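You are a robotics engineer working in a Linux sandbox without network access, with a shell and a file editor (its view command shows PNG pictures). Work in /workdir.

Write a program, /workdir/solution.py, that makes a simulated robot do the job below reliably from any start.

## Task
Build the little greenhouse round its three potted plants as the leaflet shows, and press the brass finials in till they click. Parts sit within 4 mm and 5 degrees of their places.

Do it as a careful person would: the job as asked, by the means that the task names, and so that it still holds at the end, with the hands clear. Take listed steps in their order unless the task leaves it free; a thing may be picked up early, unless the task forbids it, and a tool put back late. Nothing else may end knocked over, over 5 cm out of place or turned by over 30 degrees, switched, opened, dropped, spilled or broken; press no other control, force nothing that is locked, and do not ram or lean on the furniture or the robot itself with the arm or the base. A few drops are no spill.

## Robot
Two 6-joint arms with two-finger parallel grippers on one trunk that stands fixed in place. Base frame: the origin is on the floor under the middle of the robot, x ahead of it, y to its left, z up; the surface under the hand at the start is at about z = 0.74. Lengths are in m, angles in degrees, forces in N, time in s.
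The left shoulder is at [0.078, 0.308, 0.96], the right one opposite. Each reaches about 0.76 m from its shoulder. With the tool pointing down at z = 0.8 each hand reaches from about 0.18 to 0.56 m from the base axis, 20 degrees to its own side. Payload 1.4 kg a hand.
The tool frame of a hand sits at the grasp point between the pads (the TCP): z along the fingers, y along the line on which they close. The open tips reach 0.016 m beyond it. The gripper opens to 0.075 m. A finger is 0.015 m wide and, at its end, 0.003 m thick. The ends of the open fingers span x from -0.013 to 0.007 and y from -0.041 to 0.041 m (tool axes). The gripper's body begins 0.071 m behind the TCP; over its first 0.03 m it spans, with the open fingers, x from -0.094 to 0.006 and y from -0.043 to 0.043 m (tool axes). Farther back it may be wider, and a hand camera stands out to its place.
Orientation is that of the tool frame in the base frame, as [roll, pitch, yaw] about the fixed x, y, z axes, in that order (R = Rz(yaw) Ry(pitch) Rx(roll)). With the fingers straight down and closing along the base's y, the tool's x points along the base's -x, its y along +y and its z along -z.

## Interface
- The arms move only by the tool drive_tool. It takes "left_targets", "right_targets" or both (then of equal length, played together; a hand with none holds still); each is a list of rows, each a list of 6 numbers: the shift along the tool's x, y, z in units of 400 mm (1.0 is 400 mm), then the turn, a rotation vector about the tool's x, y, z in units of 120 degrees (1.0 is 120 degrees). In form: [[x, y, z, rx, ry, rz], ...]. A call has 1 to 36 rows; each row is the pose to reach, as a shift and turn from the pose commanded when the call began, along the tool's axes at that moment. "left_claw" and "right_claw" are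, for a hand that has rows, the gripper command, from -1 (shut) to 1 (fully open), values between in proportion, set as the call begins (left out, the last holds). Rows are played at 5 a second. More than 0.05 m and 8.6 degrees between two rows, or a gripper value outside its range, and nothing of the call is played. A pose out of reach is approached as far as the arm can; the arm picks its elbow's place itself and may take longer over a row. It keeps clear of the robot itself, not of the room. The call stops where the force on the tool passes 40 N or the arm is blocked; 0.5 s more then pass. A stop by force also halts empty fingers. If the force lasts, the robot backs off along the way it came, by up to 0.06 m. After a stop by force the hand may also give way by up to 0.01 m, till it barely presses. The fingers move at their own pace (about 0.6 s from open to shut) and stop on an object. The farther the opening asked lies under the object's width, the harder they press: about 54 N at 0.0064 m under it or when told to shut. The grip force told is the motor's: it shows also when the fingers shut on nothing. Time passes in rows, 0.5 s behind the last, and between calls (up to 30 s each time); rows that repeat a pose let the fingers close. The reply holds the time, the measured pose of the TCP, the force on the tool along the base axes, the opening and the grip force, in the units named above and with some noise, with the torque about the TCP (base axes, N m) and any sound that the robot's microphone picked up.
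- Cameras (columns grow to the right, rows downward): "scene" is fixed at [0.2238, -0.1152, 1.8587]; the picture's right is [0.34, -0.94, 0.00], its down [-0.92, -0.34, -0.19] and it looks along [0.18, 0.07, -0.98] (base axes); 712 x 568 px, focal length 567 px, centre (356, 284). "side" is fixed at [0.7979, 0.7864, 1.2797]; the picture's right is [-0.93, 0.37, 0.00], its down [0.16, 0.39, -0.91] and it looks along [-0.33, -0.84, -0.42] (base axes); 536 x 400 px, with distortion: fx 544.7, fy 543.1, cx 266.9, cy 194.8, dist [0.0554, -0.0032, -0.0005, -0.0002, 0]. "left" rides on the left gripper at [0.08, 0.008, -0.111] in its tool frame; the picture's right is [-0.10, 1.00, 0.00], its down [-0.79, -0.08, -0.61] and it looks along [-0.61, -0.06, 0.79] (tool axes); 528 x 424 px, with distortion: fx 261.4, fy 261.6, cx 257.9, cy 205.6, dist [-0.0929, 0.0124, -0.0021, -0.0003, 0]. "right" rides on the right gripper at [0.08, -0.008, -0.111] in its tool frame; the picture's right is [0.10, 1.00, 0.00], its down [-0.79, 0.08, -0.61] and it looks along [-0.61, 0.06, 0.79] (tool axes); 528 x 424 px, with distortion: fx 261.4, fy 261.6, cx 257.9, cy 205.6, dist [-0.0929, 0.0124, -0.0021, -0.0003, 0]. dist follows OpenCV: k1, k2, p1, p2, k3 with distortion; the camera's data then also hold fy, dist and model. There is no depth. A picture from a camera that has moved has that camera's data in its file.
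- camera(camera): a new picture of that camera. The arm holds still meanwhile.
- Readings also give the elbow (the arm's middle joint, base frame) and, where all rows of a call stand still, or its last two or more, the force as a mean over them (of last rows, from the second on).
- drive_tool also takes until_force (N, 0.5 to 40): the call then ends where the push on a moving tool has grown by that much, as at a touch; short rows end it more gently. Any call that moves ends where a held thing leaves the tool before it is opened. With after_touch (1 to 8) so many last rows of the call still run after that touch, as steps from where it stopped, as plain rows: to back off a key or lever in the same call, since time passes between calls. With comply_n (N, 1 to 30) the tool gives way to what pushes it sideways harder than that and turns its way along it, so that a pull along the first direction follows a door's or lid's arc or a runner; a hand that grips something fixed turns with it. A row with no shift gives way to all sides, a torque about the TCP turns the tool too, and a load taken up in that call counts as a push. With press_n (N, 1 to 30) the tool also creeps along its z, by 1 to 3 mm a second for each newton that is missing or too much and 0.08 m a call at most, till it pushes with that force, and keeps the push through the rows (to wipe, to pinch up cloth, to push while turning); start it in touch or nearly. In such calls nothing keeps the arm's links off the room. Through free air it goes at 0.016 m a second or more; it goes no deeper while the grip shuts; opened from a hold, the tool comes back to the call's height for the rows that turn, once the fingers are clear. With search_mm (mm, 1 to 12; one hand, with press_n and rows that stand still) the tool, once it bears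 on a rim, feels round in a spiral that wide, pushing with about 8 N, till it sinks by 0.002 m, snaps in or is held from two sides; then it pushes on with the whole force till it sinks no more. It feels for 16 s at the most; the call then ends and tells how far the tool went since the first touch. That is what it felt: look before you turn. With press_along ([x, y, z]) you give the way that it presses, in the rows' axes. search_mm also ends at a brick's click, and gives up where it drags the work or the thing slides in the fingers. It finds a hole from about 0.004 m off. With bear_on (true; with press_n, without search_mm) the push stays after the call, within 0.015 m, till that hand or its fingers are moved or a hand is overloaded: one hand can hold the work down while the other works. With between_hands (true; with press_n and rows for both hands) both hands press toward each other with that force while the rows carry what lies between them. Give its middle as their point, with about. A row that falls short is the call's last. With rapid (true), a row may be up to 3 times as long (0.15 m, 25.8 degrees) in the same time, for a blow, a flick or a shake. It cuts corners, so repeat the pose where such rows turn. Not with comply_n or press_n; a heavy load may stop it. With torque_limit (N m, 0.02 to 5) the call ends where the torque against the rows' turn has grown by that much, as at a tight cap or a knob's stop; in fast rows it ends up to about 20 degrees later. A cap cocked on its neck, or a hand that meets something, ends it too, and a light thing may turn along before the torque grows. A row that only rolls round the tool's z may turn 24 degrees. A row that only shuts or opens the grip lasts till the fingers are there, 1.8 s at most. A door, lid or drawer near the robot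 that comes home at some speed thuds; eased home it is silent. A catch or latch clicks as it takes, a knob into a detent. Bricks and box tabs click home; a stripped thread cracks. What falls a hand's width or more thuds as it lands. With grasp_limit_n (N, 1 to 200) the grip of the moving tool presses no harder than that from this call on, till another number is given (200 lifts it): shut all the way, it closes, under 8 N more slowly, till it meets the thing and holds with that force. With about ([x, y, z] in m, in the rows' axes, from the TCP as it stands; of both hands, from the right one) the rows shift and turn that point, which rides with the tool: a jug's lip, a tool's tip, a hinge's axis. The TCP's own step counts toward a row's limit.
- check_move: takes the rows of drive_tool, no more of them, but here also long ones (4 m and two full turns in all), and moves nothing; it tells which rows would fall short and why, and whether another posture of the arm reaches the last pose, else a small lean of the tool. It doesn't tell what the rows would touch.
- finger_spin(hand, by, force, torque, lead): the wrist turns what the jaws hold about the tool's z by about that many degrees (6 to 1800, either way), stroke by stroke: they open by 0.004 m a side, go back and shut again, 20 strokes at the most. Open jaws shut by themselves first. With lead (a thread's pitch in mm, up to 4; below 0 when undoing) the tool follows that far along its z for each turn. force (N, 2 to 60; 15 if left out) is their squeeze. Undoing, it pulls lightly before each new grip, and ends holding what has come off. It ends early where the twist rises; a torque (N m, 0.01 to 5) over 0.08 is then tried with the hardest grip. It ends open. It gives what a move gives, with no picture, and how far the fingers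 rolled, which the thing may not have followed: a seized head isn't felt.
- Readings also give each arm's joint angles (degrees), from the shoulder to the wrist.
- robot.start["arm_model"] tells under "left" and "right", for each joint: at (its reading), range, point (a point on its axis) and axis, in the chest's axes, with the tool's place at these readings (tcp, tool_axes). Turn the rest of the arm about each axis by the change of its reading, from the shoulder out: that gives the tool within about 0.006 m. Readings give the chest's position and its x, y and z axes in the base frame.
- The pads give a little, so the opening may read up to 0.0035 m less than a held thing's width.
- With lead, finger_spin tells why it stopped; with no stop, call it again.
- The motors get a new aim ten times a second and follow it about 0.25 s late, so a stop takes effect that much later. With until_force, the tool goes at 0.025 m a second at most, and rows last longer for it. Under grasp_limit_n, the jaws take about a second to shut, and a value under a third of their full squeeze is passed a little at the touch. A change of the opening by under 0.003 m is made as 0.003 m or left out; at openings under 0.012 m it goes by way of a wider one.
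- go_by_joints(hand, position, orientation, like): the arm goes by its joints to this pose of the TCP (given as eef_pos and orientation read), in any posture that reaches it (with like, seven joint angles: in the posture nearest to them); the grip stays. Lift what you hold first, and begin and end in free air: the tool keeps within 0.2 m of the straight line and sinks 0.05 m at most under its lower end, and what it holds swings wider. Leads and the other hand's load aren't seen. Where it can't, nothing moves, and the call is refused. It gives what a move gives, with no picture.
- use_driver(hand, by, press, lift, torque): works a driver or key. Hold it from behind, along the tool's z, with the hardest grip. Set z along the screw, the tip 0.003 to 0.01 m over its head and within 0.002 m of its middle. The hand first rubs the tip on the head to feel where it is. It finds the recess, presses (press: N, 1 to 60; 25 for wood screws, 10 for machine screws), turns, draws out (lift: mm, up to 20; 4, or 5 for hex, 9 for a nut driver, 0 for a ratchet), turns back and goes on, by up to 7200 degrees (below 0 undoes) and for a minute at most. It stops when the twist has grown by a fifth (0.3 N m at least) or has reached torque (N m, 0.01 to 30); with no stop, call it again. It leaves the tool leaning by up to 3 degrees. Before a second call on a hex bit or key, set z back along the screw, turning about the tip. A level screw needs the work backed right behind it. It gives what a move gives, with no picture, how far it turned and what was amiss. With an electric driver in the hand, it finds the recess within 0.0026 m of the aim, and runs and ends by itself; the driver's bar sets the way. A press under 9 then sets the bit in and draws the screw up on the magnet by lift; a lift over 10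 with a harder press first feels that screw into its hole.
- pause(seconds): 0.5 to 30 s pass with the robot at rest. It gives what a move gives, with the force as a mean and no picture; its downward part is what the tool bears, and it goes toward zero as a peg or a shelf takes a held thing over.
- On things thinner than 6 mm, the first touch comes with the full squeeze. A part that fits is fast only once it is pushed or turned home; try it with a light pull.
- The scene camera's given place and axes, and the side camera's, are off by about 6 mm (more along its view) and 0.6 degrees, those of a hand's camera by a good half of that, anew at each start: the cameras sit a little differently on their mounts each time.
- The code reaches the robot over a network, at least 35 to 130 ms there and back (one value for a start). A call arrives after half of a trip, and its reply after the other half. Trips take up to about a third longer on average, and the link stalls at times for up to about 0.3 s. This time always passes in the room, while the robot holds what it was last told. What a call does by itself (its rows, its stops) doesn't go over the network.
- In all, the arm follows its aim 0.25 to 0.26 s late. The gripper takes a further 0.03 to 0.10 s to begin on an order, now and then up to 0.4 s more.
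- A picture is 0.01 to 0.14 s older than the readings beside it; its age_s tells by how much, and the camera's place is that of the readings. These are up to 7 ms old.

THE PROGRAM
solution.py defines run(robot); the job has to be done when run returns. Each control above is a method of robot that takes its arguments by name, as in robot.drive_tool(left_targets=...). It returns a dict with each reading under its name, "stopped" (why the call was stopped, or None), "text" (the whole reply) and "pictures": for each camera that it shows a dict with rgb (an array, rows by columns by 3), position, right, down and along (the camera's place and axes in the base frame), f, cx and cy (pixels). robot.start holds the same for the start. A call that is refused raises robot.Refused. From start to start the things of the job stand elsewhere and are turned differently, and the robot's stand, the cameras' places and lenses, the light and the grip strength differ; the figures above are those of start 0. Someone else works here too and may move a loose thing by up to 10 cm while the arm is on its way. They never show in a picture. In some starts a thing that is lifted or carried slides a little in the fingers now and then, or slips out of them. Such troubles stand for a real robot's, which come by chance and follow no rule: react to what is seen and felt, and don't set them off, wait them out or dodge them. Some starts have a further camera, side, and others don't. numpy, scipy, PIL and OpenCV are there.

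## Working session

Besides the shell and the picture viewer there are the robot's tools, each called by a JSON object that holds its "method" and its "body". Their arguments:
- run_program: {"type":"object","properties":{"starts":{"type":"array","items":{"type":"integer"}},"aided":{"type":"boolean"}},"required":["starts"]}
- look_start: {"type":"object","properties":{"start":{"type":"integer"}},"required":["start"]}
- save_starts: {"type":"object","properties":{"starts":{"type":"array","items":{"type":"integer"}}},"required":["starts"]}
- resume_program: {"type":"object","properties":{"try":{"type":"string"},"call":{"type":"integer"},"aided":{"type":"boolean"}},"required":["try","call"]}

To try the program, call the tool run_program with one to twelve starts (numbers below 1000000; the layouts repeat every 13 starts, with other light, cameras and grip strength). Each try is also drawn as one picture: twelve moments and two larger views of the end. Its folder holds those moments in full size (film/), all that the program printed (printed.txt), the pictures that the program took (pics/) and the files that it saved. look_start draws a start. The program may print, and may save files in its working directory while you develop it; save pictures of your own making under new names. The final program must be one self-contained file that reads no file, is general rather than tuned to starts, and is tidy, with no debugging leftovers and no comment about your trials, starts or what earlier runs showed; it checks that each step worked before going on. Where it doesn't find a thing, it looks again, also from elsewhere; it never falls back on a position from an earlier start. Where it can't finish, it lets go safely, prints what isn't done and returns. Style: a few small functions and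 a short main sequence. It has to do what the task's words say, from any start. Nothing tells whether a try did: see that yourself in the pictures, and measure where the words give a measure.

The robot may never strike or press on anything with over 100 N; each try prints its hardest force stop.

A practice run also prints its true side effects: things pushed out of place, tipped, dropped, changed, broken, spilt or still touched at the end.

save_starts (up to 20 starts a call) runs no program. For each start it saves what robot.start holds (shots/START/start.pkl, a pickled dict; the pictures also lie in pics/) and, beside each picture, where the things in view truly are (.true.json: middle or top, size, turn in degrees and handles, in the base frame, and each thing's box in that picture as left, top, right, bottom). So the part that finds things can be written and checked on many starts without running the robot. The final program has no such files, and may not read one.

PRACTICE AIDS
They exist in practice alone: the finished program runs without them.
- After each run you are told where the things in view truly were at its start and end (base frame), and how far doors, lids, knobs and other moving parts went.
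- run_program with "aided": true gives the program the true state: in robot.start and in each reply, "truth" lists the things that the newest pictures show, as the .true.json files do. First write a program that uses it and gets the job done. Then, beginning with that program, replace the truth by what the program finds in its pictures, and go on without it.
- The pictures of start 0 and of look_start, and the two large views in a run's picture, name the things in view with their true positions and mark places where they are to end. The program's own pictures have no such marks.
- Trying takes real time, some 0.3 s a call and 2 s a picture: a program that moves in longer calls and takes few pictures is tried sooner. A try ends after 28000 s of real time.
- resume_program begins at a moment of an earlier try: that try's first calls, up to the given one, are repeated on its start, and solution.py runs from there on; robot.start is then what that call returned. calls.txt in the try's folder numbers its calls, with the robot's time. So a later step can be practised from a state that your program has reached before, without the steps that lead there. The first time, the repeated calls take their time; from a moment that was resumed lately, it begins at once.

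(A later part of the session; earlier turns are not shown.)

```bash
cd /workdir && cat src/e_shop.py src/f_plan.py
```

```text
# ---------------------------------------------------------------- the workplace: what is where, looking at it, and getting about in it

STANDOFF = 0.035


class Trouble(Exception):
    """A step did not work as planned; the caller looks again and tries anew."""


class GivingUp(Exception):
    """There is no use in trying on."""


def sliding(millimetres):
    """The doubt about the base or the mat when it may have slid so far."""
    return doubt((millimetres, millimetres, 0.02), (0.01, 0.01, 0.5 * millimetres))


class Part(Body):
    def __init__(self, name, parent, local, unsure):
        super().__init__(name, KINDS[name].shape)
        self.kind, self.home, self.width = KINDS[name], None, 0.0
        self.shown = self.due = self.plain = 0.0  # share of its edges in the last look, their number, and the share from overhead
        self.put(parent, local, unsure)

    def middle(self):
        return apply(self.pose, self.shape.middle)[0]

    def feet(self):
        return apply(self.local, self.kind.feet)

    def slip(self, millimetres, degrees):
        """The doubt that comes of sliding between the pads, along a rack, or about on what the part stands on."""
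        if self.parent.name == "mat" and self.name not in LOOSE and self.local[2, 2] > 0.98:
            return doubt(millimetres * np.array([0.15, 1, 0.15]), degrees * np.array([0.15, 0.4, 0.15]))
        square, pivot = (Y, 0 * Z) if self.parent.name == "hand" else (Z, apply(self.local, self.shape.middle)[0])
        carry = adjoint(inv(self.local) @ pose(pivot))
        return carry @ doubt(millimetres * (1 - square), degrees * square) @ carry.T

    def unsettle(self, millimetres, degrees):
        self.doubt = self.doubt + self.slip(millimetres, degrees) + doubt(millimetres / 4, degrees / 4)


class Shop:
    def __init__(self, robot):
        self.robot, self.random = robot, np.random.default_rng(0)
        self.arms = [Arm(self, hand) for hand in HANDS]
        for arm in self.arms:
            arm.read(robot.start)
            arm.lens = View(robot.start["pictures"][arm.hand], arm.eye)
        self.mat, self.trunk = Body("mat", mat_shape()), Body("trunk", TRUNK)
        self.base, self.room = Body("base", base_shape(), self.mat), Body("room", surroundings())
        self.base.doubt = sliding(0.5)
        self.parts, self.mirages, self.leads, self.given_up, self.heard, self.overhead = [], [], [], [], "", None
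        self.berths = [(name, self.mat, pose(place)) for name, place in RACKED]

    def call(self, control, **arguments):
        try:
            reply = getattr(self.robot, control)(**arguments)
        except self.robot.Refused as reason:
            raise Trouble(f"the robot refuses: {reason}") from None
        for arm in self.arms if control != "camera" else ():
            arm.read(reply)
        self.heard += str(reply.get("heard") or "")
        return reply

    def forget(self, part):
        """Give a part up as lost, and note where to look for it first. What is given up twice at one spot is a mirage."""
        self.parts.remove(part)
        spot = apply(inv(self.mat.pose), part.middle())[0]
        self.mirages += [spot] * (part.parent is self.mat)
        self.leads.append(spot * (1, 1, 0))
        for arm in self.arms:
            arm.held = None if arm.held is part else arm.held

    def check_holds(self):
        for arm in self.arms:
            if (part := arm.held) and arm.opening < max(part.width - 0.005, 0.0009):
                self.forget(part)
                raise Trouble(f"the {part.name} has slipped out")

    def jolt(self, millimetres):
        """Allow for the base having slid on the mat, and the parts on it having shifted in their play."""
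        self.base.doubt = self.base.doubt + sliding(millimetres)
        for part in self.parts:
            if part.parent is self.base:
                part.doubt = part.doubt + doubt((0.4, 0.4, 0.1), 0.2)

    def other(self, arm):
        return self.arms[arm is self.arms[0]]

    def holder(self):
        return next((arm for arm in self.arms if arm.held), None)

    def standing(self, but=None):
        """All that is not carried."""
        return [self.mat, self.base, self.room, self.trunk] + [p for p in self.parts if p.hangs_on(self.mat) and p is not but]

    def obstacles(self, arm):
        other = self.other(arm)
        return self.standing() + other.bodies + [other.held] * bool(other.held)

    def everything(self):
        return [self.mat, self.base, self.room, self.trunk] + self.parts + self.arms[0].bodies + self.arms[1].bodies

    def picture(self, camera):
        return self.call("camera", camera=camera)["pictures"][camera]

    def view(self, arm):
        return View(self.picture(arm.hand), arm.eye)

    def look(self, arms, wanted=None):
        """Take pictures from these hands, and fit the hands and the parts in sight to them. True if the wanted part shows."""
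        views, scene = [self.view(arm) for arm in arms], self.everything()
        movers = [arm for arm in self.arms if arm in arms or (wanted and arm.held is wanted)]
        slopes = [arm.errors.slopes(arm.q, arm.strain) for arm in movers]
        for arm, H in zip(movers, slopes):
            arm.body.doubt = H @ arm.errors.cov @ H.T + doubt(0.1, 0.02)
        loose, built = ([root] + [p for p in self.parts if p.parent is root and p is not wanted] for root in (self.mat, self.base))
        shaken = self.base.doubt[0, 0] > 0.001 ** 2
        for arm, view in zip(arms, views):
            rough_fit(arm.body, outlines([view], loose + built * (not shaken), scene, 8))
        if shaken:
            rough_fit(self.base, outlines(views, built, scene, 6))
        for arm, view in zip(arms, views):
            fine_fit([arm.body] + [self.base] * bool(shaken), outlines([view], loose + built, scene, 8), (5.0, 3.0))
        if shaken:
            refind(self.base, built, views, scene, sliding(6))
        for arm, view in zip(arms, views):
            if support(outlines([view], loose + built, scene, 8)) < 0.25:
                arm.body.local, view.lost = arm.body.expected, True
        if wanted:
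            self.make_out(wanted, views, scene)
        for reaches, spacing in (((3.0,), 6), ((2.0, 1.5), 4)):
            lines = outlines([v for v in views if not v.lost], loose + built, scene, 1.5 * spacing)
            lines += outlines(views, [wanted] * bool(wanted), scene, 0.6 * spacing)
            parts = [p for p in self.parts if any(o.body is p for o in lines)]
            left = fine_fit([arm.body for arm in movers] + parts + [self.base], lines, reaches)
        self.base.put(self.mat, self.base.local, left[-6:, -6:] + sliding(0.1))
        blocks = [left[i:i + 6, i:i + 6] for i in range(0, len(left), 6)]
        for part in self.parts:
            own = [o for o in lines if o.body is part]
            part.shown, part.due = support(own), sum(o.worth.sum() for o in own)
        for part, rest in zip(parts, blocks[len(movers):]):
            part.put(part.parent, *((part.local, rest + doubt(0.2, 0.2)) if part.shown > 0.35 else (part.expected, part.doubt)))
        for arm, H, rest in zip(movers, slopes, blocks):
            arm.errors.learn(H, arm.body.doubt, rest, twist_of(inv(arm.body.expected) @ arm.body.local))
            arm.update()
        return bool(wanted) and wanted.shown > 0.4

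    def make_out(self, part, views, scene):
        """Get a part near its pose in the pictures. It may have slid or swung, and one that lies may be the other way round."""
        middle, unsure, tries = apply(part.local, part.shape.middle)[0], part.doubt, []
        lies = part.parent is self.mat and abs(part.local[2, 2]) < 0.5
        starts = [part.local] + [pose(middle, turn(Z, 180)) @ pose(-middle) @ part.local] * int(lies and part.name == "post")
        stages = [(0, 1, starts), (1, 0.72, starts)]
        if lies and part.name == "finial":
            starts, unsure = by_colour(self, part, views[0])
            stages = [(0, 1, starts)]
        if part.parent is self.base:
            starts += [pose(drop * Z) @ part.local for drop in part.kind.drops[1:]]
            part.doubt, lines = doubt(0.6, 0.5), outlines(views, [part], scene, 3)
            fine_fit([part], lines, (3.0, 2.0))
            tries.append((support(lines) + 0.15 * (support(lines) > 0.45), starts[0], part.local, part.doubt))
        if part.parent.name == "hand":
            down = -part.parent.pose[2, :3] * (1, 0, 1)
            stages.append((2, 0.45, [pose(way * down, turn(Y, angle)) @ part.local for way in (0, 0.012) for angle in (0, -18, 18, -40, 40)][1:]))
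        for stage, enough, some in stages:
            for start in some if max([t[0] for t in tries], default=0) <= enough else ():
                part.put(part.parent, start)
                part.doubt = unsure + bool(stage) * part.slip(6, 7)
                for unknown in [part.slip(6, 7) + doubt(0.1, 0.1)] * bool(stage) + [unsure + doubt(1.0, 0.7)]:
                    rough_fit(part, outlines(views, [part], scene, 3), unknown)
                for reach in (4.0, 2.5):
                    lines = outlines(views, [part], scene, 3)
                    fine_fit([part], lines, (reach,))
                tries.append((support(lines) - 0.06 * stage, start, part.local, part.doubt))
        _, part.expected, part.local, part.doubt = max(tries, key=lambda t: t[0])

    def insight(self, arm, part, free):
        """What a look from an arm would tell of some bodies, going by the edges near the feet of a held part."""
        feet, H = apply(part.pose, part.kind.feet), 0
        near = [b for b in [self.base] + self.parts if b.shape.distance(apply(inv(b.pose), feet)).min() < 0.04]
        for o in outlines([arm.lens], near, self.everything(), 6):
            J = np.einsum("ni,nij->nj", o.normal, o.motion(free))
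            away = norm(apply(o.body.pose, o.points)[:, None] - feet).min(1)
            H = H + J.T @ (J * (o.worth * o.sure / (1 + (away / 0.03) ** 2))[:, None])
        return H

    def blur(self, arm, T, ways):
        """For each set of joint angles of the other arm, the doubt that a look would leave about the feet of a part held at a pose."""
        part, watcher, blurs = arm.held, self.other(arm), []
        arm.show(arm.ik(T))
        free, feet = [arm.body, part, watcher.body], apply(part.pose, part.kind.feet)
        known = np.linalg.inv(block_diag(doubt(3, 1), part.slip(3, 4) + doubt(1, 1), doubt(3, 1))) + self.insight(arm, part, free)
        J = np.concatenate([shifts(body.pose, feet) for body in free[:2]], 2) * np.array([1, 1, 0.4])[:, None]
        for q in ways:
            watcher.show(q)
            left = np.linalg.inv(known + self.insight(watcher, part, free))[:12, :12]
            blurs.append(np.sqrt(np.einsum("nij,jk,nik->n", J, left, J).mean()))
        for each in self.arms:
            each.show(each.q)
        return np.array(blurs)

    def gaps(self, arm, q, opening, bodies):
        """How far the arm and its load keep from the bodies, at each set of joint angles."""
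        balls, own = arm.balls(q, opening)
        if arm.held:
            balls = np.concatenate([balls, carried(arm.frames(q)[-1] @ arm.held.local, arm.held.kind.balls)], -2)
        return np.minimum(clearance(balls, bodies), own + 0.02)

    def kept_upright(self, arm, ways):
        """These ways with more corners, each turned so that the held pot stands upright there."""
        inner = np.concatenate([np.linspace(ways[:, k], ways[:, k + 1], n + 1, axis=1)[:, 1:] for k, n in enumerate((1, 5, 1))], 1)[:, :-1]
        T = arm.frames(inner)[-1] @ arm.held.local
        inner = arm.ik(pose(T[..., :3, 3], rot(np.cross(T[..., :3, 2], Z)) @ T[..., :3, :3]) @ inv(arm.held.local))
        ways = np.concatenate([ways[:, :1], inner, ways[:, -1:]], 1)
        halfway = arm.frames((ways[:, 1:] + ways[:, :-1]) / 2)[-1] @ arm.held.local
        return ways[np.all(arm.room(inner) > 2, 1) & np.all(halfway[..., 2, 2] > 0.93, 1)]

    def route(self, arm, goal, opening):
        """Corners of a clear way to the goal: straight if possible, else the shortest among some random raised ones."""
        bodies, start = self.obstacles(arm), arm.q
        ends = self.gaps(arm, np.array([start, goal]), opening, bodies)
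        upright = arm.held and arm.held.name in POTS and (arm.frames(np.array([start, goal]))[-1] @ arm.held.local)[:, 2, 2].min() > 0.95
        lift = np.array([0, -1, 0.1, 0.9, 0, 0])
        for spread in (0, 0.05, 0.12, 0.2, 0.3, 0.45, 0.15, 0.3):
            count = 80 if spread else 1
            shares = self.random.uniform((0, 0.7), (0.3, 1), (count, 2))[..., None]
            vias = start + shares * (goal - start) + spread * self.random.normal(size=(count, 2, 6))
            vias += (0.35 + spread) * bool(spread) * self.random.uniform(size=(count, 2, 1)) * lift
            vias = np.clip(vias, np.minimum(LOW + 0.12, np.minimum(start, goal)), np.maximum(HIGH - 0.12, np.maximum(start, goal)))
            ways = np.concatenate([np.broadcast_to(start, (count, 1, 6)), vias, np.broadcast_to(goal, (count, 1, 6))], 1)
            ways = self.kept_upright(arm, ways) if upright else ways
            ways = ways[np.argsort(norm(np.diff(ways, axis=1) * (1, 1, 1, 0.6, 0.5, 0.3)).sum(1))]
            for some in (ways[i:i + 8] for i in range(0, len(ways), 8)):
                counts = [14] + [26 // (ways.shape[1] - 3)] * (ways.shape[1] - 3) + [14]
                q = np.concatenate([np.linspace(some[:, k], some[:, k + 1], n, axis=1) for k, n in enumerate(counts)], 1)
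                tips = fk(arm.hand, q)[..., :3, 3]
                gone, ahead = tips - tips[:, :1], tips - tips[:, -1:]
                needed = np.minimum(ends[0] + 0.2 * norm(gone), ends[1] + 0.2 * norm(ahead)) - 0.003
                lowest = np.minimum(tips[:, :1, 2] + 0.5 * norm(gone[..., :2]), tips[:, -1:, 2] + 0.5 * norm(ahead[..., :2])) - 0.01
                clear = np.all((tips[..., 2] > np.minimum(lowest, MAT_TOP + 0.09)) & (q[..., 1] > min(start[1], goal[1], 0) - 0.2), 1)
                clear[clear] = np.all(self.gaps(arm, q[clear], opening, bodies) >= np.minimum(needed[clear], 0.022), 1) if clear.any() else False
                if clear.any():
                    return some[clear.argmax()]
        return None

    def draw_off(self, arm):
        """Move a hand a little backward or upward, by the way with the most room."""
        T = arm.body.pose
        ways = np.array([unit(k * Z - (1 - k) * T[:3, 2] + 1e-6) for k in (0.5, 0.75, 0.25, 1, 0)])
        q = arm.ik(pose(ways[:, None] * STANDOFF * np.array([0.2, 0.45, 0.7, 1])[:, None]) @ T)
        gaps = self.gaps(arm, q, arm.opening, self.obstacles(arm))
        way = ways[(gaps.min(1) + 0.1 * gaps.mean(1) + 0.002 * np.minimum(arm.room(q).min(1) - 2, 0)).argmax()]
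        arm.line(pose(STANDOFF * way) @ T, 0.007)

    def go(self, arm, goal, opening=None, alone=False):
        """Bring an arm to these joint angles, with the other one out of the way if need be."""
< truncated lines 262-298 >
...       q = q[((arm.room(q) > 6) & (np.abs(q[:, 4]) < 1.1)) | (np.arange(len(q)) == 0)][:1000]
        balls, own = arm.balls(q, 0.0)
        clear = (own > 0.01) & (clearance(balls, self.standing() + list(keep_off), 0.04) > 0.03)
        if not clear.any():
            return False
        q = q[clear]
        tools = arm.frames(q)[-1]
        eyes = tools @ arm.eye.local
        seen = apply(inv(eyes), points)
        framed = (np.abs(seen[..., 0]) < 0.75 * seen[..., 2]) & (np.abs(seen[..., 1] + 0.38 * seen[..., 2]) < 0.32 * seen[..., 2])
        costs = 6 * norm(seen).mean(1) + 4 * (1 - framed.mean(1)) + 0.25 * norm(q - arm.q) + 0.4 * (norm(q - arm.q) > 0) + 2 * arm.qualms(tools)
        costs += 1.5 * (unit(eyes[:, :3, 3] - middle)[:, 2] - steep) ** 2
        best = np.argsort(costs)[:60]
        for i in best:
            rays = points - eyes[i, :3, 3]
            costs[i] += 4 * np.mean(cast(self.standing() + list(keep_off), eyes[i, :3, 3], unit(rays))[0] < norm(rays) - 0.02)
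        best = best[np.argsort(costs[best])[:24]]
        goal = q[best[(costs[best] + (judge(q[best]) if judge else 0)).argmin()]]
        if norm(goal - arm.q) > 0:
            self.go(arm, goal, 0.0)
        return True


# ---------------------------------------------------------------- choosing grips

PASSING, PARKING, SLIDING = 5.0, 3.0, 5.0


class Grips:
    """Tool poses in a part's frame, each with the width between the pads and a cost, and how much wider the fingers come."""

    def __init__(self, poses, widths, costs, spread=0.018):
        self.poses, self.widths, self.costs, self.spread = poses, widths, costs, spread

    def __getitem__(self, which):
        which = np.atleast_1d(which)
        return Grips(self.poses[which], self.widths[which], self.costs[which], self.spread)

    def __len__(self):
        return len(self.poses)

    def times(self, count):
        return self[np.tile(np.arange(len(self)), count)]

    def turned(self, turns):
        more = self.times(len(turns))
        more.poses = (turns[:, None] @ self.poses).reshape(-1, 4, 4)
        return more

    def opening(self):
        return np.minimum(self.widths + self.spread, OPEN)


def grips_of(kind):
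    """Every pinch of a kind from all round its closing axis, where the fingers keep off the part."""
    poses, widths, costs = [], [], []
    for (point, axis, width, bite, cost), s in itertools.product(kind.pinches, BOTH):
        ahead = -X if axis[2] else -Z
        R = np.c_[np.cross(s * axis, ahead), s * axis, ahead] @ turn(Y, np.arange(-180, 180, 7.5))
        poses += list(pose(mm(*point), R) @ pose(mm(0, 0, bite - 16)))
        widths, costs = widths + [width / 1000] * len(R), costs + [cost] * len(R)
    grips = Grips(np.array(poses), np.array(widths), np.array(costs), kind.spread)
    balls = hand_balls(grips.poses, grips.widths + 0.008)
    deep = (np.arange(balls.shape[1]) >= 2 * len(FINGER_BALLS))
    part = [Body("part", kind.shape)]
    return grips[(clearance(balls[:, ~deep], part) > 0.002) & (clearance(balls[:, deep], part) > 0.008)]


def best_few(costs, count):
    order = np.argsort(costs)[:count]
    return order[np.isfinite(costs[order])]


def ease(arm, T, opening, bodies):
    """A cost for each tool pose that grows near the ends of the joints' ranges and near the bodies; infinite beyond."""
    q, costs = arm.ik(T), np.full(len(T), np.inf)
    left = arm.room(q)
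    ok = np.flatnonzero(left > 3)
    if len(ok):
        balls, own = arm.balls(q[ok], np.broadcast_to(opening, len(T))[ok])
        gap = 1000 * np.minimum(clearance(balls, bodies, 0.01), own)
        tight = (np.maximum(8 - gap, 0) / 4) ** 2 + 1.5 * np.maximum(2 - gap, 0)
        cramped = (np.maximum(10 - left[ok], 0) / 5) ** 2 + (np.maximum(np.degrees(np.abs(q[ok, 4])) - 45, 0) / 16) ** 2
        cramped += (np.maximum(-42 - np.degrees(q[ok, 2]), 0) / 12) ** 2
        skyward = 4 * np.maximum(T[ok, 2, :3] @ arm.eye.local[:3, 2] + 0.3, 0)
        costs[ok] = np.where(gap > -2, tight + cramped + skyward + arm.qualms(T[ok]), np.inf)
    return costs


def ease_along(arm, T, shifts, opening, bodies, costs):
    """The worst ease on a passage, for the poses whose cost so far is finite."""
    costs, opening = costs.copy(), np.broadcast_to(opening, len(T))
    for shift in shifts:
        ok = np.isfinite(costs)
        costs[ok] = np.maximum(costs[ok], ease(arm, pose(np.broadcast_to(shift, (len(T), 3))[ok]) @ T[ok], opening[ok], bodies))
    return costs


def ease_to_leave(arm, T, opening, bodies, costs, up=Z):
    """The best way for open fingers to come and go: backward, upward or between. Gives costs and ways."""
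    ways = [unit(k * up - (1 - k) * T[:, :3, 2] + 1e-6) for k in (0.5, 1, 0)]
    tries = np.array([ease_along(arm, T, [way * STANDOFF * k for k in (1, 0.3, 0.65)], opening, bodies, costs) + 0.05 * i
                      for i, way in enumerate(ways)])
    return tries.min(0), np.array(ways)[tries.argmin(0), np.arange(len(T))]


class Plan:
    """How a part gets to its place: straight from a grip, by way of the other hand, or by way of a new spot on the mat."""

    def __init__(self, shop, part, place, depth):
        self.shop, self.part, self.kind, self.place, self.depth = shop, part, part.kind, place, depth
        self.goals = place @ self.kind.turns
        self.bodies, self.grips, self.memo = shop.standing(but=part), grips_of(part.kind), {}

    def remembered(self, key, work):
        if key not in self.memo:
            self.memo[key] = work()
        return self.memo[key]

    def placing(self, arm, grips):
        """Cost of setting the part from each grip, with the best (turn of the goal, height of release) for it."""
        choices = list(itertools.product(self.goals, self.kind.drops))
        T = np.concatenate([pose(drop * Z) @ self.shop.base.pose @ goal @ grips.poses for goal, drop in choices])
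        drops, opening = np.repeat([drop for _, drop in choices], len(grips)), np.tile(grips.widths, len(choices))
        rises = [(share * (self.depth + 0.015 - drops))[:, None] * Z for share in (1, 0.5, 0.15)]
        costs = ease(arm, T, opening + 0.011, self.bodies)
        costs = ease_along(arm, T, rises, opening, self.bodies, costs)
        costs = ease_to_leave(arm, T, opening + 0.011, self.bodies + [Body("goal", self.kind.shape, self.shop.base, self.place)], costs)[0]
        ok = np.isfinite(costs)
        q = arm.ik(pose((self.depth - drops[ok])[:, None] * Z) @ T[ok])
        stretch = np.maximum(-28 - np.degrees(q[:, 2]), 0) / 13
        costs[ok] += 4 * np.abs(jacobian(arm.hand, q)[:, 2, 3:]).sum(1) + stretch ** 2 + 80 * drops[ok] + (1 + T[ok, 2, 2]) / 2
        costs = costs.reshape(len(choices), -1)
        seen = apply(inv(grips.poses @ arm.eye.local), self.kind.feet)
        unseen = np.any(np.abs(seen[..., :2]) > seen[..., 2:] * (0.9, 0.62), -1).mean(1)
        return costs.min(0) + grips.costs + unseen, [choices[i] for i in costs.argmin(0)]

    def picking(self, arm, grips, where):
        """Cost of taking each grip on the part where it lies, and the way to come in."""
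        T = pose(0.003 * Z) @ where @ grips.poses
        bodies = self.bodies + [Body("part", self.kind.shape, None, where)] * (where.ndim == 2)
        costs = np.where(np.abs(T[:, 2, 1]) > 0.1, 3 if where.ndim == 2 and np.abs(where[2, :3]).max() < 0.995 else np.inf, 0.0)
        costs = ease_along(arm, T, [0 * Z, 0.03 * Z], grips.opening(), bodies, costs)
        return ease_to_leave(arm, T, grips.opening(), bodies, costs)

    def worth(self, arm, passes):
        """The grips from which an arm does best, with that many passes allowed, and their costs."""
        def work():
            if passes:
                grips = self.grips[self.shop.random.permutation(len(self.grips))[:90]]
                costs = self.passing(arm, grips, passes)[0] + grips.costs
            else:
                grips, costs = self.grips, self.placing(arm, self.grips)[0]
            best = best_few(costs + self.shop.random.uniform(0, 1.5, len(costs)) * (costs > costs.min()), 36)
            return grips[best], costs[best]
        return self.remembered((arm.hand, passes), work)

    def meetings(self, arm, count):
        """Random poses of a hand in the room in front of the robot, with its joints far from their ends."""
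        random = self.shop.random
        R = rot(unit(random.normal(size=(6 * count, 3))) * random.uniform(0, np.pi, (6 * count, 1))) @ turn(Y, 130)
        T = pose(random.uniform((0.25, -0.15, 0.93), (0.5, 0.2, 1.12), (6 * count, 3)), R)
        return T[arm.room(arm.ik(T)) > 15]

    def passing(self, arm, grips, passes):
        """Cost of going on from each grip by passing the part to the other hand, and that hand's grip."""
        other = self.shop.other(arm)
        takes, values = self.worth(other, passes - 1)
        takes, values = takes.turned(self.kind.turns), np.tile(values, len(self.kind.turns))
        meetings = self.remembered(arm.hand, lambda: self.meetings(arm, 200))
        costs, chosen = np.full(len(grips), np.inf), [None] * len(grips)
        for i in range(len(grips) if len(takes) else 0):
            relative = inv(grips.poses[i]) @ takes.poses
            gaps = clearance(hand_balls(relative, takes.opening()), hand_bodies(grips.widths[i] + 0.014), 0.035)
            totals = np.where(gaps > 0.016, values + PASSING + 100 * (0.035 - gaps), np.inf)
            for k in best_few(totals, 6):
                if np.sum(other.room(other.ik(meetings @ relative[k])) > 10) > 2:
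                    costs[i], chosen[i] = totals[k], takes[k]
                    break
        return costs, chosen

    def free_spots(self, attitude, most):
        """Random poses of the part on the mat, in this attitude, that keep well away from all else."""
        random, count, shape = self.shop.random, 2500, self.kind.shape
        middle = np.c_[random.uniform((-0.19, -0.37), (0.1, 0.33), (count, 2)), np.full(count, ((shape.middle - shape.corners) @ attitude[2]).max())]
        spots = pose(middle, turn(Z, random.uniform(0, 360, count)) @ attitude) @ pose(-shape.middle)
        spots = self.shop.mat.pose @ spots[(margin(apply(spots, self.kind.balls[:, :3])).min(1) > 0) & (margin(middle) > 0.035)]
        return spots[clearance(carried(pose(0.02 * Z) @ spots, self.kind.balls * (1, 1, 1, 0) + (0, 0, 0, 0.018)), self.bodies) > 0][:most]

    def refuge(self, arm):
        """Where to lay the held part when it can't be built in: at rest if the grip allows, else as low as it goes."""
        leans = [turn(Y, lean) @ self.kind.rests[0] @ T[:3, :3] for lean in range(0, 91, 15) for T in self.kind.turns[::max(1, len(self.kind.turns) // 4)]]
        for spots in (self.free_spots(attitude, 300) for attitude in leans):
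            costs = ease(arm, pose(0.003 * Z) @ spots @ inv(self.part.local), self.part.width + 0.011, self.bodies)
            if np.isfinite(costs).any():
                return spots[(costs - 25 * clearance(carried(spots, self.kind.balls), [self.shop.base], 0.08)).argmin()]
        raise Trouble(f"there is no room to lay the {self.name} down")

    def spots(self):
        """Free spots on the mat from which the part can go straight to its place, and their costs."""
        spots = self.free_spots(self.kind.rests[0], 80)
        costs = np.full(len(spots), np.inf)
        for arm in self.shop.arms:
            grips, values = self.worth(arm, 0)
            grips, values = grips.turned(self.kind.turns), np.tile(values, len(self.kind.turns))
            if len(grips) and len(spots):
                picks = self.picking(arm, grips.times(len(spots)), np.repeat(spots, len(grips), 0))[0]
                costs = np.minimum(costs, (picks.reshape(len(spots), -1) + values).min(1))
        best = best_few(costs, 16)
        return spots[best], costs[best]

    def parking(self, arm, grips):
        """Cost of going on from each grip by setting the part down elsewhere, and where."""
        spots, values = self.remembered("spots", self.spots) if self.name in LOOSE else ([], [])
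        if not len(spots):
            return np.full(len(grips), np.inf), [None] * len(grips)
        spots, values = (spots[:, None] @ self.kind.turns).reshape(-1, 4, 4), np.repeat(values, len(self.kind.turns))
        costs = self.picking(arm, grips.times(len(spots)), np.repeat(spots, len(grips), 0))[0].reshape(len(spots), -1) + values[:, None]
        return costs.min(0) + PARKING, spots[costs.argmin(0)]

    @property
    def name(self):
        return self.part.name

    def least(self):
        return min(self.worth(arm, 0)[1].min(initial=np.inf) for arm in self.shop.arms)

    def onward(self, arm, grips):
        """For each grip the cheapest way on, as (cost, what to do, how). Dearer ways are worked out only if needed."""
        ways = (("place", 0, lambda: self.placing(arm, grips)), ("park", PARKING, lambda: self.parking(arm, grips)),
                ("pass", PASSING, lambda: self.passing(arm, grips, 1)), ("pass", 2 * PASSING, lambda: self.passing(arm, grips, 2)))
        best = [(np.inf, None, None)] * len(grips)
        for what, least, work in ways:
            if min(b[0] for b in best) > least + self.least() + 1 or not least:
                costs, hows = work()
                best = [(c, what, how) if c < b[0] else b for c, how, b in zip(costs + (what != "place") * grips.costs / 2, hows, best)]
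        return best

    def pickings(self):
        """All grips on the part as it lies, and for each arm their costs and ways in."""
        grips = self.grips.turned(self.kind.turns)
        return grips, [(arm, *self.picking(arm, grips, self.part.pose)) for arm in self.shop.arms]

    def easiest_grip(self):
        """Like first_grip, for a part that is only to be laid down elsewhere."""
        grips, options = self.pickings()
        found = [(costs[i] + grips.costs[i], arm, grips[i], ways[i]) for arm, costs, ways in options for i in best_few(costs + grips.costs, 1)]
        cost, *first = min(found, key=lambda f: f[0], default=(np.inf,))
        return cost, self.part, *first

    def first_grip(self):
        """The cost of this plan, the part, and the arm, the grip and the way in with which to take the part up."""
        (grips, options), found = self.pickings(), []
        for arm, costs, ways in options:
            totals = costs + np.tile(self.placing(arm, self.grips)[0], len(self.kind.turns))
            found += [(totals[i], arm, grips[i], ways[i]) for i in best_few(totals, 1)]
        for arm, costs, ways in options:
            some = best_few(costs + grips.costs + self.shop.random.uniform(0, 1.5, len(costs)), 40)
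            if len(some) and min([f[0] for f in found], default=np.inf) > self.least() + PARKING + costs.min():
                found += [(costs[i] + on[0], arm, grips[i], ways[i]) for i, on in zip(some, self.onward(arm, grips[some]))]
        cost, *first = min(found, key=lambda f: f[0], default=(np.inf,))
        return cost, self.part, *first
```

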